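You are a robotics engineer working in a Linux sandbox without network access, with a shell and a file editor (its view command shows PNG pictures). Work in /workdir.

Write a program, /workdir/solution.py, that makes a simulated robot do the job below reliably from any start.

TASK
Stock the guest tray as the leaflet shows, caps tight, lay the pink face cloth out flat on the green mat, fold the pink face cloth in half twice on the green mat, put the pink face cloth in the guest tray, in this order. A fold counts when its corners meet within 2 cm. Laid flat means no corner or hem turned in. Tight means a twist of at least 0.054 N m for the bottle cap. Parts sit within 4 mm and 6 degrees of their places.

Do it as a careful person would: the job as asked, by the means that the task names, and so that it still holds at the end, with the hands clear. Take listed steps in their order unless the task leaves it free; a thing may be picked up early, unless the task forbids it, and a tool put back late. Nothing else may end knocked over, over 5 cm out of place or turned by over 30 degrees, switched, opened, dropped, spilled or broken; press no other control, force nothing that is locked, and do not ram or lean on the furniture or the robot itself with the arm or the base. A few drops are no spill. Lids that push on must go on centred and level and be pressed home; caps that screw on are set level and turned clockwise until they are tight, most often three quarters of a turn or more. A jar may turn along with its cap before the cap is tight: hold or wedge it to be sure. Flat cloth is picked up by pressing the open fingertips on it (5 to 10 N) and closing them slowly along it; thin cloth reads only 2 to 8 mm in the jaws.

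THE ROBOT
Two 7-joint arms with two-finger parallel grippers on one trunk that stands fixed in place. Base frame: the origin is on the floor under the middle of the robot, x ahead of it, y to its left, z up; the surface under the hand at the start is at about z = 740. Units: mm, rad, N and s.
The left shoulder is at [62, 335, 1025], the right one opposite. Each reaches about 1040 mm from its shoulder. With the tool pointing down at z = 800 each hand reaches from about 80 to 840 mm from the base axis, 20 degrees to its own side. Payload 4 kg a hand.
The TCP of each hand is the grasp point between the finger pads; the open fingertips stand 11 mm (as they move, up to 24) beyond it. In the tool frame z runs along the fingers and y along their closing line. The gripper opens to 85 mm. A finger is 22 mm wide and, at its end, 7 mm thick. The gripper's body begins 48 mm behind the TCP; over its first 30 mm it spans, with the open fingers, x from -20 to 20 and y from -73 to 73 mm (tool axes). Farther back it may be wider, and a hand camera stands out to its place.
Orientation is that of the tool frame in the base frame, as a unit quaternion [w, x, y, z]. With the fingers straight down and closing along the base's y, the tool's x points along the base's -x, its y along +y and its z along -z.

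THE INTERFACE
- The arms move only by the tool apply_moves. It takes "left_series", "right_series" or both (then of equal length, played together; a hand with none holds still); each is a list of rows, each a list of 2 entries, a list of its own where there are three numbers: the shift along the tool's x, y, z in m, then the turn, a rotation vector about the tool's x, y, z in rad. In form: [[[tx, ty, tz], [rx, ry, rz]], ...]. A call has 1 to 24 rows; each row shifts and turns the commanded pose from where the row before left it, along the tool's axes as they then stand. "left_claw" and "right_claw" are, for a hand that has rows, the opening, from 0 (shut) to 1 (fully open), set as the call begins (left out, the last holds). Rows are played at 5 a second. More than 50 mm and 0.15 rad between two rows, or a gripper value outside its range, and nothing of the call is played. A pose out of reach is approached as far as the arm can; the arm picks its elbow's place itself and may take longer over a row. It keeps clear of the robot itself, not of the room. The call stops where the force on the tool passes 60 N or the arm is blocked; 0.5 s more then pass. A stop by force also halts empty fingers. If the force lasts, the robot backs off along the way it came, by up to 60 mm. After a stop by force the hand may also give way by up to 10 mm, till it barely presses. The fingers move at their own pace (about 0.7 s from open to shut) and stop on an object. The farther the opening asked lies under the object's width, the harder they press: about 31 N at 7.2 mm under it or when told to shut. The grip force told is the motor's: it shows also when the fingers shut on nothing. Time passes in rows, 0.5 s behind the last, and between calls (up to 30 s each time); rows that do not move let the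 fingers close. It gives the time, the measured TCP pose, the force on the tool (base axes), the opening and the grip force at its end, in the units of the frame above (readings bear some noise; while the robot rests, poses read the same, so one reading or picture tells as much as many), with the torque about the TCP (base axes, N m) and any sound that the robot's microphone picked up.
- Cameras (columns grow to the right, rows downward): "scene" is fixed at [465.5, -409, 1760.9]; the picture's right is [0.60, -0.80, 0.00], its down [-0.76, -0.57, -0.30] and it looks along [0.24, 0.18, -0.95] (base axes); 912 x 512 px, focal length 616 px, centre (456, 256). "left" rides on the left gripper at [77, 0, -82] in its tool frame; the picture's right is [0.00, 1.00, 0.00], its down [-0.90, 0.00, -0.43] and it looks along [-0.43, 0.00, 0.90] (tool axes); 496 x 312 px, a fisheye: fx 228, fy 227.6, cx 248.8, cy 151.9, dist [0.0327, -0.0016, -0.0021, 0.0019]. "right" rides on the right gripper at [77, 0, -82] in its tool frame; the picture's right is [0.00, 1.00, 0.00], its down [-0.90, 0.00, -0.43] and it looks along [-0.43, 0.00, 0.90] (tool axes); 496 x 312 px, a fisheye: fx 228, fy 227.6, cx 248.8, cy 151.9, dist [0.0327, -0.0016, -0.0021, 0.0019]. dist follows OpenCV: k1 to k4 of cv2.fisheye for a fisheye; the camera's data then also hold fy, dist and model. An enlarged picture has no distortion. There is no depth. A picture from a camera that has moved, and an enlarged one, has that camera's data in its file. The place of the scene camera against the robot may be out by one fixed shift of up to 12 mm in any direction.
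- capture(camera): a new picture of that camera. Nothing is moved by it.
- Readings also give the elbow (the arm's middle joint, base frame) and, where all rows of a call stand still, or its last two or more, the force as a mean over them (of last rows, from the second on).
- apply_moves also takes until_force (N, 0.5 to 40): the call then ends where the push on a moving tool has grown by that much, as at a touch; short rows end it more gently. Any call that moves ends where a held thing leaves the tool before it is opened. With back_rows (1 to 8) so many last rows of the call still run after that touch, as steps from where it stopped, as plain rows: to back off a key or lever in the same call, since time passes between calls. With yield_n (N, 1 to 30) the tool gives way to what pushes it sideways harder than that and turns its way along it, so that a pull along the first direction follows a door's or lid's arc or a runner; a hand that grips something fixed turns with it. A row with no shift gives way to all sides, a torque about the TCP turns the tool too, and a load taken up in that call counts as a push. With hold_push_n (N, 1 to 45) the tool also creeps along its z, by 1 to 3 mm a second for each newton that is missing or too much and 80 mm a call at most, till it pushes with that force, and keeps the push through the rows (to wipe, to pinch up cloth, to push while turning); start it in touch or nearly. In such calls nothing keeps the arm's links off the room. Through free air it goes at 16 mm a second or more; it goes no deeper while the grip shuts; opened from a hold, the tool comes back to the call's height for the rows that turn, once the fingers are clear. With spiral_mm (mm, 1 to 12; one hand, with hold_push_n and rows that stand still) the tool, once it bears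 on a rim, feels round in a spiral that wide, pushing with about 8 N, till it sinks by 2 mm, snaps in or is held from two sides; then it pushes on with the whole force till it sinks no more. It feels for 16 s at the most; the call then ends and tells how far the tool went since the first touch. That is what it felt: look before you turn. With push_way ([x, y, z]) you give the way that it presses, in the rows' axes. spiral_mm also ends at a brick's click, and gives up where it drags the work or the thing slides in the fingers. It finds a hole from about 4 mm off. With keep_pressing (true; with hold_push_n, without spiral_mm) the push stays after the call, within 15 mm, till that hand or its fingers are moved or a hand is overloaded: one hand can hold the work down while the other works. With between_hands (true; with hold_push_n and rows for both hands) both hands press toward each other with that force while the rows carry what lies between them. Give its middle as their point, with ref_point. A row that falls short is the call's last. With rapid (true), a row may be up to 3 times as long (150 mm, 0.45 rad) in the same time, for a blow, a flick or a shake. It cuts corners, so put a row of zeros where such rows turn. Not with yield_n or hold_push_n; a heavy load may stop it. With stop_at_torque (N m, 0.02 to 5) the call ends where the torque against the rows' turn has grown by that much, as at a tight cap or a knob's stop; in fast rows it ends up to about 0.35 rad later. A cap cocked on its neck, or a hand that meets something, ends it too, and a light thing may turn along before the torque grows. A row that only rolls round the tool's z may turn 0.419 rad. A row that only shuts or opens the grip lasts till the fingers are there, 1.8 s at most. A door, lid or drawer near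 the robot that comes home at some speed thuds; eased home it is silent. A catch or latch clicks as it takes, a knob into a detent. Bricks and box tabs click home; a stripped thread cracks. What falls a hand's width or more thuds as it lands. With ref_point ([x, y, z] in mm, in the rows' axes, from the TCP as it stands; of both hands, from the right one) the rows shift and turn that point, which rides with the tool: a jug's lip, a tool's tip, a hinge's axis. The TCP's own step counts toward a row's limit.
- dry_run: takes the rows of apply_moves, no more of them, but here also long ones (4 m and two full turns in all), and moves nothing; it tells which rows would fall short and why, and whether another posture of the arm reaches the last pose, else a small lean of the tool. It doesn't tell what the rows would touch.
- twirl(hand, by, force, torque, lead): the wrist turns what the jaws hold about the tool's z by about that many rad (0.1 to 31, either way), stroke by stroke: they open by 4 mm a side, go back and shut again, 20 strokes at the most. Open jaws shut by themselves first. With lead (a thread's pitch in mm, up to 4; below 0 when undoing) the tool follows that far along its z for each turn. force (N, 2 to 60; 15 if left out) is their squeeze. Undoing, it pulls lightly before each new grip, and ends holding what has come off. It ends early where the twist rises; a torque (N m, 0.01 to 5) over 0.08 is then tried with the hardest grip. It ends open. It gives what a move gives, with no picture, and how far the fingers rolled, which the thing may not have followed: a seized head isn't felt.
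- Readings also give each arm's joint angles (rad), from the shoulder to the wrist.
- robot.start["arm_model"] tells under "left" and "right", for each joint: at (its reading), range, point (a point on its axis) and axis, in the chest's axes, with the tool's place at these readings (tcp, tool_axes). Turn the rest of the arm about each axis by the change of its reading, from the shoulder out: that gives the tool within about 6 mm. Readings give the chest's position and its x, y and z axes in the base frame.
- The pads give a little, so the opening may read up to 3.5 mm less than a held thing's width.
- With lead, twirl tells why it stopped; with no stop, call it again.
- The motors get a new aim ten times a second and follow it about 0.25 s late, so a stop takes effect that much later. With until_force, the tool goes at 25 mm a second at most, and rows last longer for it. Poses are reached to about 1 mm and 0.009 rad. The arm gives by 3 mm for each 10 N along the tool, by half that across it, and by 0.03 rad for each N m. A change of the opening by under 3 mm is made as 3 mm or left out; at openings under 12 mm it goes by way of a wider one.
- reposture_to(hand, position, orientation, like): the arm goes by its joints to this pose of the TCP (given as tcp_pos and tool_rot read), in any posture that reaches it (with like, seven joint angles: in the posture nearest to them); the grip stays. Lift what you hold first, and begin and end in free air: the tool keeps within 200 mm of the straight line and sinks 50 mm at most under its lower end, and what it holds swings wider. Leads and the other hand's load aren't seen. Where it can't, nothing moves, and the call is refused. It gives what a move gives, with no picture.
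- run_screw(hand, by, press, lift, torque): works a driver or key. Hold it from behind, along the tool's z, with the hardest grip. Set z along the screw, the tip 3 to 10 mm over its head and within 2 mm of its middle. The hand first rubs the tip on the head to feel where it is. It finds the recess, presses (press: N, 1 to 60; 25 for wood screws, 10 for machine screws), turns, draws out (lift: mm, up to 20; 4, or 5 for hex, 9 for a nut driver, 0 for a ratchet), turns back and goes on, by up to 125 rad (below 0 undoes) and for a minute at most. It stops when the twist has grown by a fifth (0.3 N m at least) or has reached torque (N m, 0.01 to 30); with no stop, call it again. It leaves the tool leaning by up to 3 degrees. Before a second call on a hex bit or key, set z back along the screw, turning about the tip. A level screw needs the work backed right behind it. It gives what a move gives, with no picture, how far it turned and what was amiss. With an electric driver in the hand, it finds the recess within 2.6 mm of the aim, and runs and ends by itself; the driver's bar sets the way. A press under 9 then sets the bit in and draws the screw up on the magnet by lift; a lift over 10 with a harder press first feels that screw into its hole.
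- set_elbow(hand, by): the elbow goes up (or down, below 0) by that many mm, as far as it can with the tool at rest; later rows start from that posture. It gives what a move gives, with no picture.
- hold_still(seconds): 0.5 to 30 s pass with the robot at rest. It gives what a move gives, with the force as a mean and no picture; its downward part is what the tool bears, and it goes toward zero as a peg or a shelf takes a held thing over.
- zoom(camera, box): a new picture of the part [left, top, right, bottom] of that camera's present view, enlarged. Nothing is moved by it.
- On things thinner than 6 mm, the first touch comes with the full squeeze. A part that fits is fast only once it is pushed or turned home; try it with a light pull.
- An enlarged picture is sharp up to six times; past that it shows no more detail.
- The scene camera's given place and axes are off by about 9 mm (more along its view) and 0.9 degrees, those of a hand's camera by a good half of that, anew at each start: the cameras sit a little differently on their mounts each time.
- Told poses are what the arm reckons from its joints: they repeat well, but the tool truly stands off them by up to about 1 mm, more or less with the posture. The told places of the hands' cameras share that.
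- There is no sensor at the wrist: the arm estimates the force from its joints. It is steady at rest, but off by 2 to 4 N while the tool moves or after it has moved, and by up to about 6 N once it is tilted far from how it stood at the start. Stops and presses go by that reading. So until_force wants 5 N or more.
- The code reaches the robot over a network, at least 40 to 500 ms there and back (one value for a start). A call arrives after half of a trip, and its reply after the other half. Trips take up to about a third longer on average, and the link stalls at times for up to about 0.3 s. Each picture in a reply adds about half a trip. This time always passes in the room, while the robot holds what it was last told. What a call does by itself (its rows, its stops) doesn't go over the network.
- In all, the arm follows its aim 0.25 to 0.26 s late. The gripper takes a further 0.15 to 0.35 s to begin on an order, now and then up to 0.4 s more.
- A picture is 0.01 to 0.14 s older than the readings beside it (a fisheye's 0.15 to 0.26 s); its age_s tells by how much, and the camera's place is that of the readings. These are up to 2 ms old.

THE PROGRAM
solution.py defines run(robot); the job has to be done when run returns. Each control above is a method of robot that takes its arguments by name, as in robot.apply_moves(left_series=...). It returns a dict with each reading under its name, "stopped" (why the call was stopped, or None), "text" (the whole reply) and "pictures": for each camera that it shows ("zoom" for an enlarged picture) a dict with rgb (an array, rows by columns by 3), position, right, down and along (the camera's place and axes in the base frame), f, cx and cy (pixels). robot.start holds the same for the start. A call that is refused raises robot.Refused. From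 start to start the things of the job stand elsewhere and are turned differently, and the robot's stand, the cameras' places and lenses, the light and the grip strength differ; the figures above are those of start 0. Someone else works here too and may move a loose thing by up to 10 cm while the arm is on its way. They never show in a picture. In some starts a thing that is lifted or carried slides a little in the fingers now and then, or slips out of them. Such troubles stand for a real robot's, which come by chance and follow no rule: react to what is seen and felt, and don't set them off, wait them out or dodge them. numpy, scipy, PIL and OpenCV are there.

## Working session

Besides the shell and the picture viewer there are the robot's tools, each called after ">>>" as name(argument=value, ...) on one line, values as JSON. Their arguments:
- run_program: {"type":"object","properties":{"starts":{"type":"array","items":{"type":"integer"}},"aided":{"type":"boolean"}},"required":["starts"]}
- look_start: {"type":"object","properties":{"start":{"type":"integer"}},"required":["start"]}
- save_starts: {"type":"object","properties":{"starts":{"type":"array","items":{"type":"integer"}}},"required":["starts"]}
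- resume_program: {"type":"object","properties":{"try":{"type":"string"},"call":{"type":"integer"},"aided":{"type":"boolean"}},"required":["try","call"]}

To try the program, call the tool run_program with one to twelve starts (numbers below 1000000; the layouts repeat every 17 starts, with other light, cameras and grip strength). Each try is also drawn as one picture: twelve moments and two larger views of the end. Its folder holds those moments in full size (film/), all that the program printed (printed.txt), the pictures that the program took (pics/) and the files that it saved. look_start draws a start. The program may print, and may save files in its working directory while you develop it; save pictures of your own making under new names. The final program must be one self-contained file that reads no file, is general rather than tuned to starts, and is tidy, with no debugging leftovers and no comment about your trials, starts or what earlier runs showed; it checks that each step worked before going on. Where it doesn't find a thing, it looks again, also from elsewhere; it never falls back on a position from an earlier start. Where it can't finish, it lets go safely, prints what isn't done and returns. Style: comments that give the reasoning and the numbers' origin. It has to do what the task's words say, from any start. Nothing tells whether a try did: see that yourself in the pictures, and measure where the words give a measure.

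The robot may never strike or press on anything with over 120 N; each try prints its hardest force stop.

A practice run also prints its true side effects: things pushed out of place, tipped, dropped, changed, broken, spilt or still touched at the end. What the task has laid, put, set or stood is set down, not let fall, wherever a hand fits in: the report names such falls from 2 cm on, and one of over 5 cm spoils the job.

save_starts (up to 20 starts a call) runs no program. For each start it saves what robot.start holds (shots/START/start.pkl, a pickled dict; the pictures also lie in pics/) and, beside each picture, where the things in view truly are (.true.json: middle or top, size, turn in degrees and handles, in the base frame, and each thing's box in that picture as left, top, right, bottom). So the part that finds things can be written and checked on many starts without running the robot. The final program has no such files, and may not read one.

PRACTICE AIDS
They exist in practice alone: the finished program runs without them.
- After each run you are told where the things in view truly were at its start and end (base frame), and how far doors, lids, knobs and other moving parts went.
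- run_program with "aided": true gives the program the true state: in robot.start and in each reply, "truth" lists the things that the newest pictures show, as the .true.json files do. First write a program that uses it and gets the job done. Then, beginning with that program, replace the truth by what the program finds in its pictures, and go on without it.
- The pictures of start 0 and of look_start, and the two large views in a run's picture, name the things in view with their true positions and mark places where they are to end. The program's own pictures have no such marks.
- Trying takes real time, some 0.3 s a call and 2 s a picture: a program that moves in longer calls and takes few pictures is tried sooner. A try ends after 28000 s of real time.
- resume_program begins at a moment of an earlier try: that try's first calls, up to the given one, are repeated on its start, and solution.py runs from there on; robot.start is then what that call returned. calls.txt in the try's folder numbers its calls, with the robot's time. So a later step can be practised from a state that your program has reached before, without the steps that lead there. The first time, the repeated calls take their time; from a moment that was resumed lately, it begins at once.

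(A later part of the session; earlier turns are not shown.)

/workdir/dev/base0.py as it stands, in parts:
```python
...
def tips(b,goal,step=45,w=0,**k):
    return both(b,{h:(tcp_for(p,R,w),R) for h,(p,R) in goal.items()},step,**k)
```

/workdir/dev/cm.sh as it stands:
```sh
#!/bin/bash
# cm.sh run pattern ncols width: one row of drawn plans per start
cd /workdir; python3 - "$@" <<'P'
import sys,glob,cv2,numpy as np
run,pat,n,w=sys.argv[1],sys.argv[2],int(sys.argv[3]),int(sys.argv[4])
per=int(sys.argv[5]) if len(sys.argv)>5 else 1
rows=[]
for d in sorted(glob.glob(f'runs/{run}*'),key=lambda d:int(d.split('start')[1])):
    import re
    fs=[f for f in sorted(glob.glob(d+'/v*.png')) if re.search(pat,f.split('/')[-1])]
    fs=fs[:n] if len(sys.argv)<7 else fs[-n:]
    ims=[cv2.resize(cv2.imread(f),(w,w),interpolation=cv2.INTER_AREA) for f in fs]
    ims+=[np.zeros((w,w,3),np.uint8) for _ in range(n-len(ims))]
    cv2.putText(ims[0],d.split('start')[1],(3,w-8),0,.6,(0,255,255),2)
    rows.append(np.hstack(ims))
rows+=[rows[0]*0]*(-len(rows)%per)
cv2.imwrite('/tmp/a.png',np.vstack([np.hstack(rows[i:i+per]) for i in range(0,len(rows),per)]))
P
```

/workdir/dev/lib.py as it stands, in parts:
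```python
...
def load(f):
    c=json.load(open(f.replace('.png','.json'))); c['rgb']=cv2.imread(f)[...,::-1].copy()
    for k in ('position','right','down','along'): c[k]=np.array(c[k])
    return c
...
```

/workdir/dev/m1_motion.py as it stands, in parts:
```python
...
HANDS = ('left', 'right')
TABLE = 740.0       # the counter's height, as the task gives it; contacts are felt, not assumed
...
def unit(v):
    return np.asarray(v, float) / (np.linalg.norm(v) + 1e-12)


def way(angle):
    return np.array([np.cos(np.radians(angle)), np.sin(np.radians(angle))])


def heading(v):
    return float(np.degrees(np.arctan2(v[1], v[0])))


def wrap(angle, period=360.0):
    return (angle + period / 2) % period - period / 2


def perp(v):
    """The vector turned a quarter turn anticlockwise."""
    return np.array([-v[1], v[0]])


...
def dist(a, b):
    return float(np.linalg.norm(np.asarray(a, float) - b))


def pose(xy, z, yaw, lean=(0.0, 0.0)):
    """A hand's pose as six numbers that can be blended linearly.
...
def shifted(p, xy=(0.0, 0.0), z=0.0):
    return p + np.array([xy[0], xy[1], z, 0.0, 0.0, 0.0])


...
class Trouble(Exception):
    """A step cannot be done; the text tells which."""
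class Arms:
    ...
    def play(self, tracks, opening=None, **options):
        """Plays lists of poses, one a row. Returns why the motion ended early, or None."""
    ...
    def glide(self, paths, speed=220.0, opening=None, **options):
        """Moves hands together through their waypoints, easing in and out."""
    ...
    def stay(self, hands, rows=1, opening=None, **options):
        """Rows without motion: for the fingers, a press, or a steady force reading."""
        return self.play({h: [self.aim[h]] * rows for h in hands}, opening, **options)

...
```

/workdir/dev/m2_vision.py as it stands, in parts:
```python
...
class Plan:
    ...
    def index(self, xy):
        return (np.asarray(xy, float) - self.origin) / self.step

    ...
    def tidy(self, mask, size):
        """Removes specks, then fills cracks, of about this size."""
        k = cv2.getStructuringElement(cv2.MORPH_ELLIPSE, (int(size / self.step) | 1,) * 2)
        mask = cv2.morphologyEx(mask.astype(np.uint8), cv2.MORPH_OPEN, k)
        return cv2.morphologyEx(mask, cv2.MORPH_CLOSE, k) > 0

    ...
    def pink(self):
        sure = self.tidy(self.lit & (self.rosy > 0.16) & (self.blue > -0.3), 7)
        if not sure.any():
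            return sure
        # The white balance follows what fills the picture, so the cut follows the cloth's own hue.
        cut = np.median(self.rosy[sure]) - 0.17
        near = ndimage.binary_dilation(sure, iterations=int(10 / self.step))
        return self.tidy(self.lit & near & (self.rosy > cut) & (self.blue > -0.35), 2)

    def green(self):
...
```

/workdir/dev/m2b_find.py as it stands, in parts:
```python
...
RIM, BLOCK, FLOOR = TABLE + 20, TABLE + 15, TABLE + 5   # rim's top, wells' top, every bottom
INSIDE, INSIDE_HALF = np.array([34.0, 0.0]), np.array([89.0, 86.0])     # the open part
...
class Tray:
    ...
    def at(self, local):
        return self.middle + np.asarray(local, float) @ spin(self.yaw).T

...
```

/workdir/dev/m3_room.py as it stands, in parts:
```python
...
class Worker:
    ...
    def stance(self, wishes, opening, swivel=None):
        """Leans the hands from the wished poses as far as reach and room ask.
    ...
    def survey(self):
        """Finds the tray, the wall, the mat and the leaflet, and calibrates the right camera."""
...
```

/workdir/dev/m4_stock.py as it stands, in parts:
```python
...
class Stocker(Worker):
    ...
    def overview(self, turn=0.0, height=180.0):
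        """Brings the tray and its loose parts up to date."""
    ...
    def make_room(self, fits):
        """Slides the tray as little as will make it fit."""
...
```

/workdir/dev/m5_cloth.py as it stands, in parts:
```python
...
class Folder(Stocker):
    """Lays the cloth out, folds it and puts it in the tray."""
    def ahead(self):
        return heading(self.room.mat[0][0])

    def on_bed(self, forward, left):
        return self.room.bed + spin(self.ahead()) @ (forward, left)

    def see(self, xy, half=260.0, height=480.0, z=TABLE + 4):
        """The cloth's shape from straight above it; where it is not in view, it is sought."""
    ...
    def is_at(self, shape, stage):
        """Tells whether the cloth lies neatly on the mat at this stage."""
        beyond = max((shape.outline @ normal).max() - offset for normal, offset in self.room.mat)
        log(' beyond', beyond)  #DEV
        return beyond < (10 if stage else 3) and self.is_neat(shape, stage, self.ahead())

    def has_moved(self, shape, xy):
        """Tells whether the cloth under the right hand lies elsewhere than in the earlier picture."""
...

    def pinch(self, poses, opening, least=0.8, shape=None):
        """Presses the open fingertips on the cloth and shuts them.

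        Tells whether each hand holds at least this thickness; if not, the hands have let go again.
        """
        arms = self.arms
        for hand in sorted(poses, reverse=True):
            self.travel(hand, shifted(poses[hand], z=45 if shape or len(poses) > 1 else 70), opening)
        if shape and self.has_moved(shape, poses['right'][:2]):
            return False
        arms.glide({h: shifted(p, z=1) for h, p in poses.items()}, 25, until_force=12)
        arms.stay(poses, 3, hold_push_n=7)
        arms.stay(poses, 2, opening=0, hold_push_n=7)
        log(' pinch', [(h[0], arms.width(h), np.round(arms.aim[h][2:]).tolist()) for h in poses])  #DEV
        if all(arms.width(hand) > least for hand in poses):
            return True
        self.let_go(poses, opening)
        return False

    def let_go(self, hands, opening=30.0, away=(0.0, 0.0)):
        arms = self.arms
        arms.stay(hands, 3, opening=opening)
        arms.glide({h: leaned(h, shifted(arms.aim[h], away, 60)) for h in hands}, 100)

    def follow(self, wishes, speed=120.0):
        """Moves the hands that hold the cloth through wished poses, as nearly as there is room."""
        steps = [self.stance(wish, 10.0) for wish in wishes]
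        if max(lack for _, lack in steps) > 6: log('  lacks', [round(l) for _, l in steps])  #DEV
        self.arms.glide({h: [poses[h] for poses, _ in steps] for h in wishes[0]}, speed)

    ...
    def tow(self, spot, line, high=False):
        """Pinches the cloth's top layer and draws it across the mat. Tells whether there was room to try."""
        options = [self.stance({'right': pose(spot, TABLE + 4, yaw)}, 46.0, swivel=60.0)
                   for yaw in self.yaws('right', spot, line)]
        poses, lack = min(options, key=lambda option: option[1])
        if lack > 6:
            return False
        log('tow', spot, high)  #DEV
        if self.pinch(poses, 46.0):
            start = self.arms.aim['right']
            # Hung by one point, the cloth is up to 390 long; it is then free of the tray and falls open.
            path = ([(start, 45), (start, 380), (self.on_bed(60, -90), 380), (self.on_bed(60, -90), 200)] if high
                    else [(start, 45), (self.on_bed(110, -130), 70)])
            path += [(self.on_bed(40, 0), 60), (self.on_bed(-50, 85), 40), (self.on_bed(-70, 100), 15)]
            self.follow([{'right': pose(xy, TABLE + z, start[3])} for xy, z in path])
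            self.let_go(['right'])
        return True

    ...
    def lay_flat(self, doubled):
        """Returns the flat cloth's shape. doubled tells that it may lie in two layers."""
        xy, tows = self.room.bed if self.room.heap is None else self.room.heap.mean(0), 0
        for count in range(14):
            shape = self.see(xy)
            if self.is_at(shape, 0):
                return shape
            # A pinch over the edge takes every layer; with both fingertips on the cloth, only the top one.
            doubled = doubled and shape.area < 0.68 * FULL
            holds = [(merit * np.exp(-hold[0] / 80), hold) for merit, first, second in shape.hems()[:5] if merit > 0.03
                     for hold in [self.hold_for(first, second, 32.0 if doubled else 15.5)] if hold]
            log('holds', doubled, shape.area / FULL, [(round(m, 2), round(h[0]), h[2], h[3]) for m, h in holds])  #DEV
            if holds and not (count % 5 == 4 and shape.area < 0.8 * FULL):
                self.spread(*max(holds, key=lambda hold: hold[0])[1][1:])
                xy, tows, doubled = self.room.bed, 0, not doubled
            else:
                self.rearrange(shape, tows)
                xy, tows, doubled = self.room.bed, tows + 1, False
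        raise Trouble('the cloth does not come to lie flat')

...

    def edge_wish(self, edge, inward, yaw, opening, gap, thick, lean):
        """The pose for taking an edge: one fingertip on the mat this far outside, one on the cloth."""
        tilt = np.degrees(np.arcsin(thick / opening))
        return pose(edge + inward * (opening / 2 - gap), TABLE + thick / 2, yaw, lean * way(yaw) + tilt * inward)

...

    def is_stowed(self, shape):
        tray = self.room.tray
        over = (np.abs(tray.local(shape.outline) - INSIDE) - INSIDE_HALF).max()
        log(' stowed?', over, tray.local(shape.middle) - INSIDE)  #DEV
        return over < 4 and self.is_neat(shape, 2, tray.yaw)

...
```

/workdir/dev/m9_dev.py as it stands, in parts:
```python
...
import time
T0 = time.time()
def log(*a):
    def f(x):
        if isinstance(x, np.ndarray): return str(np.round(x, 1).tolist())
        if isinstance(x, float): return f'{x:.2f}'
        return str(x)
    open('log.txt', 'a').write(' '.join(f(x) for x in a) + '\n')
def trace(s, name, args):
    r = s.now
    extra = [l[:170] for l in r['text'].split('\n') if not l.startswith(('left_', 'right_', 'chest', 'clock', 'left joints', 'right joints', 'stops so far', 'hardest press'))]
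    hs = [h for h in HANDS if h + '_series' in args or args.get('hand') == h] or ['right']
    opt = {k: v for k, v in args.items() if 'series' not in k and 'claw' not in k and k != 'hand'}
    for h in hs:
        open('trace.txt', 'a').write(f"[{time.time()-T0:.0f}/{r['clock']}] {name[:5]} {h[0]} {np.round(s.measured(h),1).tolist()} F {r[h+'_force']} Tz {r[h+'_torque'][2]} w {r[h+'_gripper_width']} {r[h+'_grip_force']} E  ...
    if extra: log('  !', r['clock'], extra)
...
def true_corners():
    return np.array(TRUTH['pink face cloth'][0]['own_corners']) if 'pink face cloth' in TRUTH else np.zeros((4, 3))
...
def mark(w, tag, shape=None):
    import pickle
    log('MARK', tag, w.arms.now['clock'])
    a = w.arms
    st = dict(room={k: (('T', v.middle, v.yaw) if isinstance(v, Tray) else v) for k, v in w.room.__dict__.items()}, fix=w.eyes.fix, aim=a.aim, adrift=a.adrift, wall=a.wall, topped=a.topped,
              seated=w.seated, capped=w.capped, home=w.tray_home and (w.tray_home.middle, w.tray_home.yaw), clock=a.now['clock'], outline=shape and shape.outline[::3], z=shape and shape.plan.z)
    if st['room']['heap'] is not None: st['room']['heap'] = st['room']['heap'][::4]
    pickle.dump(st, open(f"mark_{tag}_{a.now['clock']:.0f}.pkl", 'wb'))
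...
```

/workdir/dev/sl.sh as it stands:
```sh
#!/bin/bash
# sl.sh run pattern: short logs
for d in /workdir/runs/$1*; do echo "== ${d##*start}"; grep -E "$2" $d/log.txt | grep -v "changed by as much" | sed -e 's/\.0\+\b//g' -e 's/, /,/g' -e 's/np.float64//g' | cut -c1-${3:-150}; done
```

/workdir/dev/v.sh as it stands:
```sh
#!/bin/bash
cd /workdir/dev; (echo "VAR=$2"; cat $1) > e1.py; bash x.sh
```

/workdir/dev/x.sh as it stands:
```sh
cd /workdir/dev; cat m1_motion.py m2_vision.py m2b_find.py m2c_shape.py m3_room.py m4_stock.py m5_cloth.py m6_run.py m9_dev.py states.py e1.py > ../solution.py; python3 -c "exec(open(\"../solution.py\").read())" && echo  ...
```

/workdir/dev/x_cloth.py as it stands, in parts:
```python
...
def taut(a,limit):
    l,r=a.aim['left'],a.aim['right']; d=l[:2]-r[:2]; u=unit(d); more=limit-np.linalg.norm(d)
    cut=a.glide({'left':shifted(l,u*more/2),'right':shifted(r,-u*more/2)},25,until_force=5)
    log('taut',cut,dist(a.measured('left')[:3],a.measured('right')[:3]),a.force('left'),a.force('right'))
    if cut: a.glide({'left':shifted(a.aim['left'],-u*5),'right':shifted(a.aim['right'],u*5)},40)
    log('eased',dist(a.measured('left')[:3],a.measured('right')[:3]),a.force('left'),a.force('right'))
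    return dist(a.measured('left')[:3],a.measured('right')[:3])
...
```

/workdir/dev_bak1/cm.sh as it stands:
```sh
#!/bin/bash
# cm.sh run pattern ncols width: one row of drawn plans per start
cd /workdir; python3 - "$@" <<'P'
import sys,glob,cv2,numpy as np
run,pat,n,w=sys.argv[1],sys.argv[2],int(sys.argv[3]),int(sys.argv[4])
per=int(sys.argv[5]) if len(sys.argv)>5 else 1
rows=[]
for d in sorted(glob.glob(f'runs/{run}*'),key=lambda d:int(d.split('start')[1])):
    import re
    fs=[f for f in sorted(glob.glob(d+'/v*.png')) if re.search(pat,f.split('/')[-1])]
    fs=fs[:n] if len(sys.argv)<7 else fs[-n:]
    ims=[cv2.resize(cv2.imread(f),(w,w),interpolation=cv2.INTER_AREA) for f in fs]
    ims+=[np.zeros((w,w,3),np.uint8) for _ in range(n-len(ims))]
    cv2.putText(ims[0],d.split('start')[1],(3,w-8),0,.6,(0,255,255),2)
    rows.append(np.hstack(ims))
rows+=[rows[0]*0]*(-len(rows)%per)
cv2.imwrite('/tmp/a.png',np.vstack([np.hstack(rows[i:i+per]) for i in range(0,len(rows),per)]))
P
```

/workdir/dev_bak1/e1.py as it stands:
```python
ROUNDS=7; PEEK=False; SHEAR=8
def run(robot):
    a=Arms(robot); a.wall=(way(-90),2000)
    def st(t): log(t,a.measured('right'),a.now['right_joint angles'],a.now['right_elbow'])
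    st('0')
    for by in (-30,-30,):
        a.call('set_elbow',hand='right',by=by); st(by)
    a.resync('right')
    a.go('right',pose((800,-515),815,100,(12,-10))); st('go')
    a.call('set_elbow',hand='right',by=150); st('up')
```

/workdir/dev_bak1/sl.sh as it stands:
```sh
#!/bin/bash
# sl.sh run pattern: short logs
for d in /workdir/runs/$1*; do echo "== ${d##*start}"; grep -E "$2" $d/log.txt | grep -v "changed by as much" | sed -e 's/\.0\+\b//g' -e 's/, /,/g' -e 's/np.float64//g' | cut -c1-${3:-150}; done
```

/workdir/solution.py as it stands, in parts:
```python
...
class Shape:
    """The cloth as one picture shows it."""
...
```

```bash
cd /workdir; python3 - <<'P'
def sub(f,a,b,n=1):
    s=open(f).read(); assert s.count(a)>=1,(f,a); open(f,'w').write(s.replace(a,b,n))
f='dev/m2_vision.py'
sub(f,'''        near = ndimage.binary_dilation(sure, iterations=int(10 / self.step))
        return self.tidy(self.lit & near & (self.rosy > cut) & (self.blue > -0.35), 2)''','''        near = ndimage.binary_dilation(sure, iterations=int(10 / self.step))
        bright = self.grey > 0.3 * np.percentile(self.grey[sure], 75)      # the black fingers may be tinged too
        return self.tidy(self.lit & near & bright & (self.rosy > cut) & (self.blue > -0.35), 2)''')
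f='dev/m5_cloth.py'
s=open(f).read()
a=s.index('    def pinch('); b=s.index('    def let_go(')
s=s[:a]+'''    def press_on(self, poses):
        """Lowers the open fingertips till they bear, and presses with the 7 N that cloth asks."""
        self.arms.glide({h: shifted(p, z=1) for h, p in poses.items()}, 25, until_force=12)
        self.arms.stay(poses, 3, hold_push_n=7)

    def shut(self, hands, opening, least):
        """Shuts the fingers. Tells whether each hand holds this thickness; if not, they let go again."""
        arms = self.arms
        arms.stay(hands, 2, opening=0, hold_push_n=7)
        log(' pinch', [(h[0], arms.width(h), np.round(arms.aim[h][2:]).tolist()) for h in hands])  #DEV
        if all(arms.width(hand) > least for hand in hands):
            return True
        self.let_go(hands, opening)
        return False

    def pinch(self, poses, opening, hover=45.0):
        for hand in sorted(poses, reverse=True):
            self.travel(hand, shifted(poses[hand], z=hover), opening)
        self.press_on(poses)
        return self.shut(poses, opening, 0.8)

'''+s[b:]
sub2=lambda a,b:(s.count(a)>=1 or 1/0) and s.replace(a,b)
s=sub2('if self.pinch(poses, 46.0):','if self.pinch(poses, 46.0, 70.0):')
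a=s.index('    def edge_wish('); b=s.index('    def is_stowed(')
s=s[:a]+'''    def take_edge(self, shape, spots, inward, layers):
        """Takes all layers at an edge of the cloth, leaving them in register. Tells whether that worked.

        spots gives each hand its point on the edge and its yaw. One fingertip goes on the mat 4
        outside the edge, the other on top. Both would drag the cloth in closing, so the hand moves
        inward by half of each step: the top finger then stays, and the outer one does the gathering.
        """
        arms, opening = self.arms, {1: 38.0, 2: 42.0, 4: 50.0}[layers]
        thick = 4.0 * layers    # under the fingertip
        tilt = np.degrees(np.arcsin(thick / opening))
        wishes = {hand: pose(spot + inward * (opening / 2 - 4), TABLE + thick / 2, yaw, 12 * way(yaw) + tilt * inward)
                  for hand, (spot, yaw) in spots.items()}
        poses, lack = self.stance(wishes, opening, swivel=6.0)
        log('edge', layers, lack)  #DEV
        for hand in sorted(poses, reverse=True):
            self.travel(hand, shifted(poses[hand], z=45), opening)
        if self.has_moved(shape, poses['right'][:2]):
            return False
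        self.press_on(poses)
        for width in np.arange(opening - 8, 13, -8):
            arms.play({h: [shifted(arms.aim[h], 4 * inward)] * 2 for h in poses}, width, hold_push_n=7)
        return self.shut(poses, opening, {1: 2.0, 2: 5.0, 4: 9.0}[layers])

    def fold_first(self, shape):
        """Takes the near hem by both corners over to the far one."""
        arms, box = self.arms, shape.box(self.ahead())
        ends = {'left': (box[3], box[2], -1), 'right': (box[0], box[1], 1)}
        across = unit(box[3] - box[0])
        inward = perp(-across)
        if not self.take_edge(shape, {hand: (near + 16 * side * across, heading(side * across))
                                      for hand, (near, _, side) in ends.items()}, inward, 1):
            return
        first = {hand: arms.aim[hand].copy() for hand in HANDS}
        log(' X1 tips', [(first[h][:2] - ends[h][0]) @ np.column_stack([inward, across]) for h in HANDS])  #DEV
        arms.glide({h: shifted(p, 8 * inward, 25) for h, p in first.items()}, 60)
        # The gathered hem falls out 28 ahead of the tips. The hands part by 4 to keep it taut.
        goals = {hand: far - 28 * inward + (16 * side + 1 - 2 * side) * across for hand, (_, far, side) in ends.items()}
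        self.follow([{h: pose(p[:2] + share * (goals[h] - p[:2]), TABLE + z, p[3], p[4:]) for h, p in first.items()}
                     for share, z in ((0.18, 70), (0.5, 100), (0.81, 65), (0.96, 30), (1, 16))])
        self.let_go(HANDS)

    def fold_second(self, shape):
        """Takes the right end by its middle over to the left one."""
        arms, box = self.arms, shape.box(self.ahead())
        edge, goal = (0.47 * box[0] + 0.53 * box[1]), (0.47 * box[3] + 0.53 * box[2])
        inward = perp(unit(box[1] - box[0]))
        if not self.take_edge(shape, {'right': (edge, heading(inward) - 90)}, inward, 2):
            return
        first = arms.aim['right'].copy()
        travel = goal - 38 * inward + 3 * perp(inward) - first[:2]
        turn = wrap(heading(box[2] - box[3]) - heading(box[1] - box[0]))
        tilt = first[4:] @ inward
        self.follow([{'right': pose(first[:2] + share * travel, TABLE + z, first[3] + share * turn,
                                    first[4:] - share * (25 + tilt) * inward)}
                     for share, z in ((0.03, 30), (0.18, 80), (0.48, 105), (0.8, 78), (0.96, 50), (1, 35))])
        log(' tips', arms.aim['right'], arms.width('right'))  #DEV
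        self.let_go(['right'], 34.0, 20 * inward)

    def stow(self, shape):
        """Takes the folded cloth by its open side, which keeps the corners together, and lays it in the tray."""
        arms, tray, box = self.arms, self.room.tray, shape.box(self.ahead())
        along = unit(box[2] - box[3])
        inward = -perp(along)
        if not self.take_edge(shape, {'right': ((box[2] + box[3]) / 2 + 14 * along, heading(along))}, inward, 4):
            return
        first = arms.aim['right'].copy()
        options = []
        for lead in tray.yaw + np.arange(0, 360, 90):
            # The cloth hangs 120 below the tips; laid down, its middle is 38 behind them.
            yaw = heading(along) + wrap(lead - heading(-inward))
            wishes = [{'right': pose(tray.at(INSIDE) + 14 * way(yaw) + forward * way(lead), FLOOR + z, yaw, 10 * way(yaw) + lean * way(lead))}
                      for forward, z, lean in ((-90, 190, 0), (-90, 145, 0), (-48, 80, 0), (8, 30, 0), (37, 19, 0))]
            poses, lack = self.stance(wishes[-1], 50.0)
            cost = 10 * (lack + self.stance(wishes[1], 15.0)[1]) + dist(poses['right'][4:], wishes[-1]['right'][4:])
            # Led away from the wells, the cloth would hang against the bottles.
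            options.append((cost + abs(yaw) / 30 + 40 * (lead == tray.yaw), lead, wishes))
        _, lead, wishes = min(options, key=lambda option: option[0])
        log('stow', [round(o[0]) for o in options], lead - tray.yaw)  #DEV
        self.follow([{'right': pose(first[:2] + forward * inward, TABLE + z, first[3], first[4:])}
                     for forward, z in ((10, 45), (70, 155), (70, 195))] + wishes[:1])
        arms.stay(['right'], 3)
        self.follow(wishes[1:], 100)
        self.let_go(['right'], 50.0, 5 * way(lead))
        self.lead = lead  #DEV

'''+s[b:]
# a heap off the mat is towed first
s=sub2('''            holds = [(merit * np.exp(-hold[0] / 80), hold) for merit, first, second in shape.hems()[:5] if merit > 0.03
''','''            # A heap beside the mat is first towed onto it, which also frees its hems.
            hems = shape.hems()[:5] if dist(shape.middle, self.room.bed) < 170 else []
            holds = [(merit * np.exp(-hold[0] / 80), hold) for merit, first, second in hems if merit > 0.03
''')
open(f,'w').write(s)
sub('dev/m9_dev.py',"    r = s.now\n","    r = s.now\n    if r['clock'] > LIMIT[0]: LIMIT[0] = 1e9; raise Trouble('time limit of development')\n")
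sub('dev/m9_dev.py',"T0 = time.time()","T0 = time.time(); LIMIT = [1000]")
P
cat > dev/e_fold.py <<'P'
def rel(tag, lead):
    c = true_corners()[ORDER]; F = np.column_stack([way(lead), way(lead - 90)])
    d = np.linalg.norm(c[:, None, :2] - c[:, :2], axis=2)
    log('X', tag, np.round((c[1:, :2] - c[0, :2]) @ F).astype(int).tolist(), 'z', (c[:, 2] - 740).astype(int).tolist(), 'spread', round(d.max()))
def run(robot):
    global ORDER
    LIMIT[0] = 380
    w=Folder(robot); w.survey()
    try:
        w.overview(); w.make_room(w.fits_folding)
        shape=w.lay_flat(False); box=shape.box(w.ahead()); c0=true_corners()[:,:2]
        mark(w,'stage0',shape)
        ORDER=[int(np.argmin(np.linalg.norm(c0-box[i],axis=1))) for i in (2,3,0,1)]
        w.fold_first(shape); shape=w.see(w.on_bed(70,0),200,400,TABLE+8); w.is_at(shape,1)
        c=true_corners()[ORDER][:,:2]; c0=c0[ORDER]
        log('X F1 L',c[1]-c[0],'R',c[2]-c[3],'moved',c[0]-c0[0],c[3]-c0[3])
        mark(w,'stage1',shape)
        w.fold_second(shape); shape=w.see(w.on_bed(70,70),180,360,TABLE+12); w.is_at(shape,2); rel('F2',90)
        mark(w,'stage2',shape)
        fake=Tray(w.on_bed(-60,-60),180); fake.middle=fake.middle-(fake.at(INSIDE)-fake.middle); w.room.tray=fake
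        w.room.rim_gaps=lambda p,o: np.ones(1)
        global FLOOR; FLOOR=TABLE
        w.stow(shape); shape=w.see(fake.at(INSIDE),180,360,TABLE+12); w.is_stowed(shape); rel('ST',w.lead)
    except Trouble as e: print(e)
P
bash dev/v.sh e_fold.py 0
```

```text
built
```

>>> run_program(starts=[227,228,229,230], aided=true)

```text
start 227: the program crashed; ended at 213 s after 121 calls; force stops 0; side effects: none; picture: runs/039_start227/film.png
truly, at the start (base frame, mm): guest tray middle [454.0, -337.0, 750.0], turned 139.0 degrees; little shampoo bottle middle [362.0, -316.0, 780.0], turned 139.0 degrees; little lotion bottle middle [436.0, -382.0, 780.0], turned 139.0 degrees; round soap middle [423.0, -254.0, 757.0], turned 139.0 degrees; bottle cap middle [433.0, -318.0, 753.0], turned 139.0 degrees; bottle cap middle [502.0, -312.0, 753.0], turned 139.0 degrees; pink face cloth middle [787.0, -401.0, 762.0], its own corners [[798.0, -322.0, 744.0], [735.0, -400.0, 743.0], [794.0, -541.0, 743.0], [870.0, -330.0, 744.0]], 32% lying open; green mat top [640.0, -115.0, 740.0], turned -90.0 degrees; guest tray inside top [429.0, -314.0, 745.0], turned 139.0 degrees; yellow t-shirt middle [624.0, 155.0, 763.0], its own corners (two of the hem, then the upper outer ends) [[535.0, 135.0, 742.0], [605.0, 76.0, 755.0], [679.0, 67.0, 751.0], [589.0, 256.0, 741.0]], the middle of its top edge [731.0, 122.0, 754.0], 24% lying open
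truly, at the end (base frame, mm): guest tray middle [415.0, -377.0, 750.0], turned 139.0 degrees; little shampoo bottle middle [322.0, -357.0, 780.0], turned 139.0 degrees; little lotion bottle middle [397.0, -422.0, 780.0], turned 139.0 degrees; round soap middle [383.0, -294.0, 757.0], turned 139.0 degrees; bottle cap middle [394.0, -358.0, 753.0], turned 139.0 degrees; bottle cap middle [463.0, -352.0, 753.0], turned 139.0 degrees; pink face cloth middle [734.0, -22.0, 752.0], its own corners [[802.0, 49.0, 749.0], [787.0, 54.0, 753.0], [785.0, 36.0, 766.0], [801.0, 43.0, 744.0]], 28% lying open; green mat top [640.0, -115.0, 740.0], turned -90.0 degrees; guest tray inside top [390.0, -355.0, 745.0], turned 139.0 degrees; yellow t-shirt middle [624.0, 155.0, 763.0], its own corners (two of the hem, then the upper outer ends) [[535.0, 135.0, 742.0], [605.0, 76.0, 755.0], [679.0, 67.0, 751.0], [589.0, 256.0, 741.0]], the middle of its top edge [731.0, 122.0, 754.0], 24% lying open; guest tray leaflet middle [935.0, -15.0, 873.0], turned -87.0 degrees; folded blue t-shirt middle [611.0, 394.0, 770.0], turned -89.0 degrees; folded blue t-shirt middle [607.0, 387.0, 750.0], turned -91.0 degrees
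Traceback (most recent call last):
  File "solution.py", line 1985, in run
    w.stow(shape); shape=w.see(fake.at(INSIDE),180,360,TABLE+12); w.is_stowed(shape); rel('ST',w.lead)
                                                                                               ^^^^^^
AttributeError: 'Folder' object has no attribute 'lead'. Did you mean: 'ahead'?

start 228: the program ran to its end; ended at 227 s after 121 calls; force stops 0; side effects: none; picture: runs/039_start228/film.png
truly, at the start (base frame, mm): guest tray middle [532.0, -358.0, 750.0], turned 97.0 degrees; little shampoo bottle middle [477.0, -281.0, 780.0], turned 97.0 degrees; little lotion bottle middle [488.0, -379.0, 780.0], turned 97.0 degrees; round soap middle [564.0, -276.0, 757.0], turned 97.0 degrees; bottle cap middle [529.0, -330.0, 753.0], turned 97.0 degrees; bottle cap middle [584.0, -372.0, 753.0], turned 97.0 degrees; pink face cloth middle [756.0, -453.0, 760.0], its own corners [[775.0, -377.0, 747.0], [700.0, -442.0, 743.0], [732.0, -596.0, 743.0], [850.0, -390.0, 744.0]], 35% lying open; green mat top [640.0, -165.0, 740.0], turned -90.0 degrees; guest tray inside top [528.0, -325.0, 745.0], turned 97.0 degrees; yellow t-shirt middle [624.0, 104.0, 763.0], its own corners (two of the hem, then the upper outer ends) [[535.0, 85.0, 742.0], [605.0, 26.0, 755.0], [679.0, 17.0, 751.0], [589.0, 206.0, 741.0]], the middle of its top edge [731.0, 72.0, 754.0], 24% lying open
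truly, at the end (base frame, mm): guest tray middle [532.0, -477.0, 750.0], turned 96.0 degrees; little shampoo bottle middle [477.0, -399.0, 780.0], turned 96.0 degrees; little lotion bottle middle [488.0, -497.0, 780.0], turned 96.0 degrees; round soap middle [565.0, -395.0, 757.0], turned 96.0 degrees; bottle cap middle [529.0, -449.0, 753.0], turned 96.0 degrees; bottle cap middle [584.0, -491.0, 753.0], turned 96.0 degrees; pink face cloth middle [538.0, -221.0, 752.0], its own corners [[620.0, -164.0, 750.0], [603.0, -156.0, 757.0], [590.0, -172.0, 765.0], [620.0, -167.0, 744.0]], 27% lying open; green mat top [640.0, -165.0, 740.0], turned -90.0 degrees; guest tray inside top [529.0, -443.0, 745.0], turned 96.0 degrees; folded blue t-shirt middle [611.0, 344.0, 770.0], turned -89.0 degrees; folded blue t-shirt middle [607.0, 337.0, 750.0], turned -91.0 degrees; yellow t-shirt middle [624.0, 104.0, 763.0], its own corners (two of the hem, then the upper outer ends) [[535.0, 85.0, 742.0], [605.0, 26.0, 755.0], [680.0, 17.0, 751.0], [589.0, 206.0, 741.0]], the middle of its top edge [731.0, 72.0, 754.0], 24% lying open; guest tray leaflet middle [876.0, -81.0, 873.0], turned -93.0 degrees

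start 229: the program crashed; ended at 215 s after 114 calls; force stops 0; side effects: none; picture: runs/039_start229/film.png
truly, at the start (base frame, mm): guest tray middle [483.0, -411.0, 750.0], turned -170.0 degrees; little shampoo bottle middle [409.0, -470.0, 780.0], turned -170.0 degrees; little lotion bottle middle [507.0, -453.0, 780.0], turned -170.0 degrees; round soap middle [399.0, -383.0, 757.0], turned -170.0 degrees; bottle cap middle [456.0, -415.0, 753.0], turned -170.0 degrees; bottle cap middle [495.0, -358.0, 753.0], turned -170.0 degrees; pink face cloth middle [725.0, -435.0, 761.0], its own corners [[733.0, -355.0, 743.0], [670.0, -432.0, 743.0], [713.0, -575.0, 743.0], [801.0, -370.0, 744.0]], 34% lying open; green mat top [640.0, -115.0, 740.0], turned -90.0 degrees; guest tray inside top [450.0, -416.0, 745.0], turned -170.0 degrees; yellow t-shirt middle [624.0, 155.0, 763.0], its own corners (two of the hem, then the upper outer ends) [[535.0, 135.0, 742.0], [605.0, 76.0, 755.0], [679.0, 67.0, 751.0], [589.0, 256.0, 741.0]], the middle of its top edge [731.0, 122.0, 754.0], 24% lying open
truly, at the end (base frame, mm): guest tray middle [483.0, -411.0, 750.0], turned -170.0 degrees; little shampoo bottle middle [409.0, -470.0, 780.0], turned -170.0 degrees; little lotion bottle middle [507.0, -453.0, 780.0], turned -170.0 degrees; round soap middle [399.0, -383.0, 757.0], turned -170.0 degrees; bottle cap middle [456.0, -415.0, 753.0], turned -170.0 degrees; bottle cap middle [495.0, -358.0, 753.0], turned -170.0 degrees; pink face cloth middle [737.0, -28.0, 753.0], its own corners [[815.0, 26.0, 749.0], [804.0, 37.0, 749.0], [801.0, 20.0, 767.0], [810.0, 22.0, 743.0]], 27% lying open; green mat top [640.0, -115.0, 740.0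], turned -90.0 degrees; guest tray inside top [450.0, -416.0, 745.0], turned -170.0 degrees; guest tray leaflet middle [920.0, -34.0, 873.0], turned -86.0 degrees; yellow t-shirt middle [624.0, 155.0, 763.0], its own corners (two of the hem, then the upper outer ends) [[535.0, 135.0, 742.0], [605.0, 76.0, 755.0], [679.0, 67.0, 751.0], [589.0, 256.0, 741.0]], the middle of its top edge [731.0, 122.0, 754.0], 24% lying open; folded blue t-shirt middle [611.0, 394.0, 770.0], turned -89.0 degrees; folded blue t-shirt middle [607.0, 387.0, 750.0], turned -91.0 degrees
Traceback (most recent call last):
  File "solution.py", line 1985, in run
    w.stow(shape); shape=w.see(fake.at(INSIDE),180,360,TABLE+12); w.is_stowed(shape); rel('ST',w.lead)
                                                                                               ^^^^^^
AttributeError: 'Folder' object has no attribute 'lead'. Did you mean: 'ahead'?

start 230: the program ran to its end; ended at 226 s after 120 calls; force stops 0; side effects: none; picture: runs/039_start230/film.png
truly, at the start (base frame, mm): guest tray middle [541.0, -324.0, 750.0], turned -171.0 degrees; little shampoo bottle middle [466.0, -383.0, 780.0], turned -171.0 degrees; little lotion bottle middle [564.0, -367.0, 780.0], turned -171.0 degrees; round soap middle [457.0, -296.0, 757.0], turned -171.0 degrees; bottle cap middle [513.0, -329.0, 753.0], turned -171.0 degrees; bottle cap middle [553.0, -272.0, 753.0], turned -171.0 degrees; pink face cloth middle [789.0, -379.0, 762.0], its own corners [[808.0, -309.0, 743.0], [733.0, -378.0, 743.0], [788.0, -521.0, 743.0], [858.0, -311.0, 749.0]], 33% lying open; green mat top [640.0, -115.0, 740.0], turned -90.0 degrees; guest tray inside top [508.0, -329.0, 745.0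], turned -171.0 degrees
truly, at the end (base frame, mm): guest tray middle [541.0, -383.0, 750.0], turned -179.0 degrees; little shampoo bottle middle [459.0, -431.0, 780.0], turned -179.0 degrees; little lotion bottle middle [558.0, -429.0, 780.0], turned -179.0 degrees; round soap middle [462.0, -344.0, 757.0], turned -179.0 degrees; bottle cap middle [513.0, -384.0, 753.0], turned -179.0 degrees; bottle cap middle [560.0, -333.0, 753.0], turned -179.0 degrees; pink face cloth middle [588.0, -178.0, 753.0], its own corners [[665.0, -125.0, 747.0], [652.0, -113.0, 746.0], [653.0, -128.0, 765.0], [661.0, -133.0, 743.0]], 27% lying open; green mat top [640.0, -115.0, 740.0], turned -90.0 degrees; guest tray inside top [508.0, -384.0, 745.0], turned -179.0 degrees; folded blue t-shirt middle [611.0, 394.0, 770.0], turned -89.0 degrees; folded blue t-shirt middle [607.0, 387.0, 750.0], turned -91.0 degrees; yellow t-shirt middle [624.0, 154.0, 763.0], its own corners (two of the hem, then the upper outer ends) [[535.0, 135.0, 742.0], [605.0, 76.0, 755.0], [679.0, 67.0, 751.0], [589.0, 256.0, 741.0]], the middle of its top edge [731.0, 122.0, 754.0], 24% lying open
```

```bash
cd /workdir; bash dev/sl.sh 039 'X|pinch|neat|stowed|^holds|^tow|lacks|MARK stage0' 130
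```

```text
== 227
holds False 0.33 []
tow [851.9,-349.4] False
 pinch [('r',4.9,[746,-34,15,-10])]
holds False 0.48 [((0.75),16,0,(0,0)),((0.04),75,180,(0,1)),((0.04),49,180,(0,0))]
 pinch [('l',4.1,[745,-20,12,-5]),('r',4.1,[744,145,5,-4])]
 neat? 0 [-1.8,-2.3,-2.2,0.9] 4.47
MARK stage0 129.80
 pinch [('l',4.3,[744,-89,7,-12]),('r',4.3,[743,91,7,12])]
 X1 tips [array([ 31.03925321,-27.6427183 ]),array([31.52307531,28.53014671])]
 neat? 1 [2.2,2.6,0.8,4.2] 2.52
X F1 L [0,10] R [6,2] moved [1,-1] [1,-1]
 pinch [('r',9.2,[745,2,12,12])]
 neat? 2 [-1.5,10.7,18.5,-2.2] 12.76
X F2 [[9,-1],[19,-22],[4,-24]] z [5,11,15,24] spread 29
 pinch [('r',8.9,[751,9,24,-15])]
 stowed? 141.31 [-135.2,-150.7]
== 228
holds False 0.35 []
tow [831.5,-408.4] False
 pinch [('r',6.1,[745,-38,11,-9])]
holds False 0.49 [((0.75),15,0,(0,0)),((0.03),79,180,(0,1))]
 pinch [('l',4.6,[745,-22,11,-5]),('r',4.2,[744,142,-9,7])]
 neat? 0 [-3.2,-0.6,-4.4,-0.9] 4.60
MARK stage0 133.50
 pinch [('l',6.5,[744,-92,6,-12]),('r',6.5,[744,89,7,11])]
 X1 tips [array([ 29.67038999,-27.95869679]),array([30.21919478,28.20402011])]
 neat? 1 [-1.9,-2.7,0.9,2.3] 4.16
X F1 L [0,5] R [16,5] moved [0,0] [2,1]
 pinch [('r',8.7,[746,2,13,12])]
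 neat? 2 [-4.1,8.5,20,-1.5] 13.53
X F2 [[5,1],[16,-18],[0,-31]] z [5,13,18,25] spread 32
 pinch [('r',13.3,[749,6,14,-18])]
 stowed? -1 [11.6,0.1]
 neat? 2 [16.3,4.7,-4,1.8] 24.64
X ST [[3,0],[11,-17],[-5,-30]] z [4,10,17,25] spread 31
== 229
holds False 0.33 []
tow [794.1,-394] False
 pinch [('r',8.5,[744,-23,6,-3])]
holds False 0.56 [((0.71),17,0,(0,0)),((0.03),75,180,(0,1))]
 pinch [('l',4.1,[744,-21,11,-5]),('r',4.1,[744,149,6,-3])]
 neat? 0 [-0.6,0.9,-0.1,0.6] 5.12
MARK stage0 124.20
 pinch [('l',5.9,[743,-90,7,-12]),('r',5.2,[743,89,7,12])]
 X1 tips [array([ 32.04464913,-28.72823385]),array([28.712578  ,27.68417526])]
 neat? 1 [2.5,3.3,1.9,5.4] 4.30
X F1 L [4,6] R [4,1] moved [5,-1] [3,1]
 pinch [('r',8.9,[745,-0,12,11])]
 neat? 2 [-0.3,13.1,16.4,-1.9] 15.52
X F2 [[6,5],[18,-11],[2,-13]] z [3,11,14,25] spread 21
 pinch [('r',8.5,[750,7,26,-15])]
 stowed? 134.72 [-143.3,-142.3]
== 230
holds False 0.33 []
tow [848.2,-333.1] False
 pinch [('r',5.3,[746,-5,18,-2])]
holds False 0.41 [((0.57),15,0,(0,0)),((0.03),74,180,(0,1))]
 pinch [('l',4.6,[745,-16,12,-3]),('r',4.2,[744,141,3,-3])]
 neat? 0 [-1,-1,-2.2,1.4] 4.12
MARK stage0 127.40
 pinch [('l',6.1,[745,-89,7,-12]),('r',6.1,[744,91,7,12])]
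 X1 tips [array([ 31.35959865,-27.01587306]),array([29.84563975,28.75726373])]
 neat? 1 [2.1,3.8,-0.8,4.6] 3.01
X F1 L [-3,10] R [4,4] moved [4,-1] [2,0]
 pinch [('r',8.7,[746,2,12,12])]
 neat? 2 [-1.2,11.3,12,-3.3] 10.97
X F2 [[10,-3],[17,-18],[3,-18]] z [3,11,19,26] spread 25
 pinch [('r',12.9,[752,7,25,-16])]
 stowed? 4 [14.7,3.6]
 neat? 2 [12.1,3.4,1.8,7.3] 15.69
X ST [[8,4],[20,-9],[5,-8]] z [3,7,6,25] spread 22
```

```bash
cd /workdir; bash dev/cm.sh 039 cloth 5 250; grep -A9 "hold_push_n': 7" runs/039_start228/trace.txt | sed -n '/^\[[0-9]*\/14[0-9]/,/^\[[0-9]*\/16[5-9]/p' | cut -c1-120 | tail -16
```

```text
[277/145.6] apply r [489.5, -263.9, 743.2, 88.4, 6.1, 11.7] F [-1.8, 0.0, 8.1] Tz 0.27 w 39.1 1.4 E [324, -407, 1343] {'
[281/147.0] apply l [498.6, -42.8, 743.9, -91.6, 5.3, -12.4] F [-3.6, 0.1, 6.9] Tz -0.06 w 30.4 1.5 E [309, 148, 1311] {
[281/147.0] apply r [493.1, -264.0, 743.4, 88.5, 5.9, 11.5] F [-3.6, -0.7, 6.6] Tz 0.11 w 30.4 1.8 E [325, -406, 1343] {
[286/148.5] apply l [503.2, -43.4, 744.2, -91.8, 5.7, -12.1] F [-2.5, -1.2, 6.7] Tz 0.05 w 20.9 0.9 E [309, 146, 1310] {
[286/148.5] apply r [496.9, -263.6, 743.7, 88.5, 6.3, 11.8] F [-4.2, -0.2, 7.3] Tz 0.02 w 21.3 1.6 E [326, -407, 1342] {
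[290/149.9] apply l [508.9, -43.5, 744.0, -91.8, 5.7, -12.2] F [-2.3, -1.0, 5.8] Tz 0.01 w 12.9 0.5 E [312, 147, 1308] {
[290/149.9] apply r [503.7, -263.9, 744.0, 88.6, 6.7, 11.7] F [0.5, 1.0, 4.8] Tz 0.03 w 12.2 3.2 E [327, -407, 1341] {'h
[309/155.7] apply l [510.2, -43.8, 743.7, -91.8, 6.1, -12.4] F [-0.7, 0.3, 7.1] Tz -0.04 w 6.5 9.2 E [312, 147, 1308] {'
[309/155.7] apply r [504.1, -263.6, 744.1, 88.6, 6.7, 11.4] F [0.4, 0.9, 7.1] Tz 0.02 w 6.5 15.0 E [328, -404, 1341] {'h
[316/157.2] apply l [517.0, -43.4, 764.7, -91.8, 5.8, -12.3] F [0.9, -0.8, -1.9] Tz -0.14 w 5.7 6.3 E [307, 153, 1316]  
[316/157.2] apply r [509.9, -264.3, 764.5, 88.6, 6.1, 11.6] F [0.2, 2.5, -1.6] Tz -0.12 w 4.9 34.9 E [316, -407, 1350]  
[330/160.7] apply l [723.4, -37.6, 758.0, -91.7, 5.9, -13.0] F [0.2, -10.4, 0.7] Tz 0.01 w 5.7 6.1 E [417, 164, 1174]  
[330/160.7] apply r [719.3, -270.1, 758.4, 88.8, 6.9, 12.4] F [0.0, 9.8, 1.6] Tz 0.12 w 4.9 34.4 E [415, -402, 1240]  
[339/163.8] apply l [723.6, -40.4, 759.8, -91.8, 6.0, -13.4] F [-0.4, 0.2, 0.9] Tz -0.08 w 30.4 0.1 E [417, 164, 1174]  
[339/163.8] apply r [719.6, -265.9, 760.7, 88.9, 6.7, 12.9] F [-0.1, 1.9, -0.9] Tz -0.04 w 29.6 0.1 E [415, -402, 1240] 
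[342/165.4] apply l [725.3, -29.9, 815.6, -91.5, 6.0, -12.4] F [-0.1, 0.5, -0.1] Tz -0.11 w 30.4 0.0 E [410, 170, 1196] 
```

View /tmp/a.png

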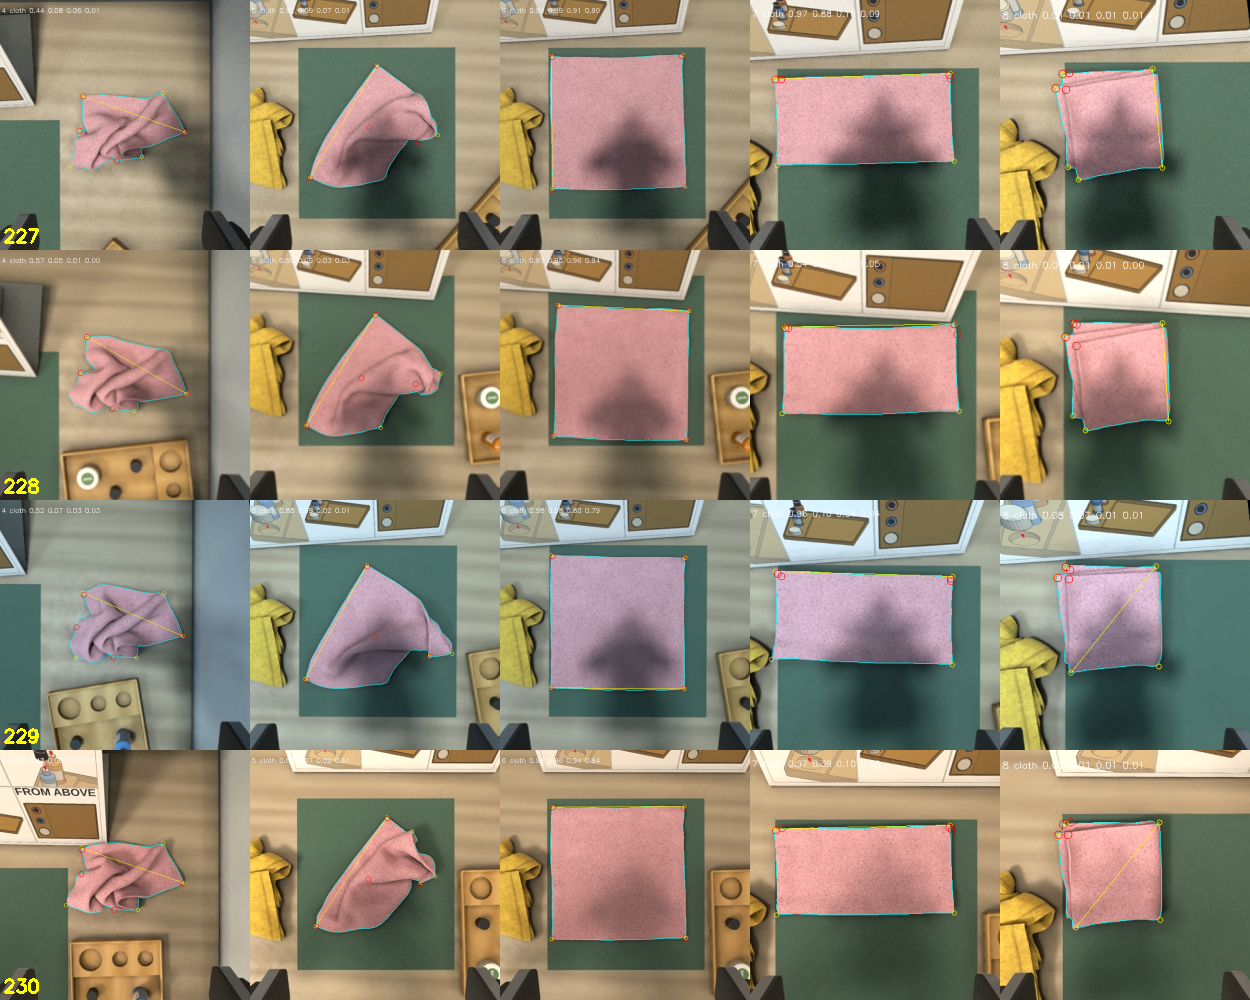

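```bash
cd /workdir; python3 - <<'P'
import pickle,glob
exec(open('/workdir/solution.py').read())
np.set_printoptions(precision=0,suppress=True)
for d in sorted(glob.glob('runs/039*'))+['runs/032_start104']:
    st=pickle.load(open(sorted(glob.glob(d+'/mark_stage0*'),key=lambda f:int(f.split('_')[-1][:-4]))[0],'rb'))
    import types
    sh=Shape(None,st['outline']); box=sh.box(0)
    ks=sorted(glob.glob(d+'/k*.pkl'))
    for i,k in enumerate(ks):
        c=pickle.load(open(k,'rb'))[-1]
        idx=[int(np.argmin(np.linalg.norm(c[:,:2]-b,axis=1))) for b in box]
        if np.abs(c[idx,:2]-box).max()<15: break
    c1=pickle.load(open(ks[i+1],'rb'))[-1]
    print(d,'box',box.tolist().__repr__()[:0],box.round().tolist(),'\n true-box',(c[idx,:2]-box).round().tolist(),c[idx,2],'\n after',(c1[idx]).tolist())
P
```

```text
runs/039_start227 box  [[528.0, -238.0], [803.0, -229.0], [798.0, 46.0], [523.0, 40.0]] 
 true-box [[1.0, 2.0], [-1.0, -1.0], [3.0, -5.0], [1.0, 2.0]] [744. 743. 744. 743.] 
 after [[809.0, -229.0, 756.0], [803.0, -231.0, 743.0], [802.0, 40.0, 744.0], [802.0, 50.0, 752.0]]
runs/039_start228 box  [[473.0, -291.0], [747.0, -295.0], [754.0, -18.0], [481.0, -15.0]] 
 true-box [[1.0, -0.0], [-3.0, -1.0], [2.0, -6.0], [1.0, 2.0]] [744. 743. 745. 743.] 
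 after [[762.0, -290.0, 744.0], [746.0, -295.0, 743.0], [756.0, -24.0, 745.0], [756.0, -19.0, 754.0]]
runs/039_start229 box  [[518.0, -232.0], [794.0, -231.0], [799.0, 47.0], [522.0, 45.0]] 
 true-box [[4.0, -1.0], [-2.0, -0.0], [-1.0, -4.0], [-1.0, -0.0]] [744. 743. 743. 743.] 
 after [[799.0, -229.0, 760.0], [795.0, -230.0, 743.0], [803.0, 42.0, 743.0], [807.0, 48.0, 752.0]]
runs/039_start230 box  [[528.0, -241.0], [804.0, -234.0], [800.0, 42.0], [525.0, 37.0]] 
 true-box [[2.0, 2.0], [-3.0, -2.0], [2.0, -5.0], [2.0, 2.0]] [749. 743. 743. 743.] 
 after [[807.0, -232.0, 751.0], [803.0, -236.0, 743.0], [806.0, 36.0, 743.0], [803.0, 46.0, 753.0]]
runs/032_start104 box  [[580.0, -303.0], [856.0, -296.0], [845.0, -21.0], [571.0, -28.0]] 
 true-box [[-0.0, -5.0], [-2.0, -3.0], [-3.0, -6.0], [1.0, -2.0]] [744. 744. 743. 743.] 
 after [[853.0, -296.0, 752.0], [837.0, -301.0, 743.0], [828.0, -25.0, 743.0], [832.0, -23.0, 763.0]]
```

```bash
cd /workdir; python3 - <<'P'
def sub(f,a,b,n=1):
    s=open(f).read(); assert s.count(a)>=1,(f,a); open(f,'w').write(s.replace(a,b,n))
f='dev/m5_cloth.py'
sub(f,'''        # The gathered hem falls out 28 ahead of the tips. The hands part by 4 to keep it taut.
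        goals = {hand: far - 28 * inward + (16 * side + 1 - 2 * side) * across for hand, (_, far, side) in ends.items()}
        self.follow([{h: pose(p[:2] + share * (goals[h] - p[:2]), TABLE + z, p[3], p[4:]) for h, p in first.items()}
''','''        # The gathered hem falls out 30 ahead of the tips; they part by 4 to keep it taut. It is laid 6 to
        # the left: in the second fold this layer lies inside, and comes out 15 longer than the outer one.
        travel = {hand: far - near - (30 + side + (first[hand][:2] - near) @ inward) * inward + (6 - 2 * side) * across
                  for hand, (near, far, side) in ends.items()}
        self.follow([{h: pose(p[:2] + share * travel[h], TABLE + z, p[3], p[4:]) for h, p in first.items()}
''')
sub(f,'''        log(' X1 tips', [(first[h][:2] - ends[h][0]) @ np.column_stack([inward, across]) for h in HANDS])  #DEV
''','')
sub(f,"(0.96, 30), (1, 16))","(0.96, 27), (1, 13))")
sub(f,"travel = goal - 38 * inward + 3 * perp(inward) - first[:2]","travel = goal - edge - (41 + (first[:2] - edge) @ inward) * inward + 1 * perp(inward)")
sub(f,"4: 50.0}","4: 54.0}")
sub(f,"4: 9.0}","4: 10.0}")
sub(f,"tray.at(INSIDE) + 14 * way(yaw) + forward","tray.at(INSIDE) + aside * way(yaw) + forward")
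sub(f,"        options = []\n        for lead in","        aside, options = (first[:2] - shape.middle) @ along, []\n        for lead in")
sub('dev/e_fold.py',"w.stow(shape);","w.lead=0; w.stow(shape);")
P
bash dev/v.sh e_fold.py 0
```

```text
built
```

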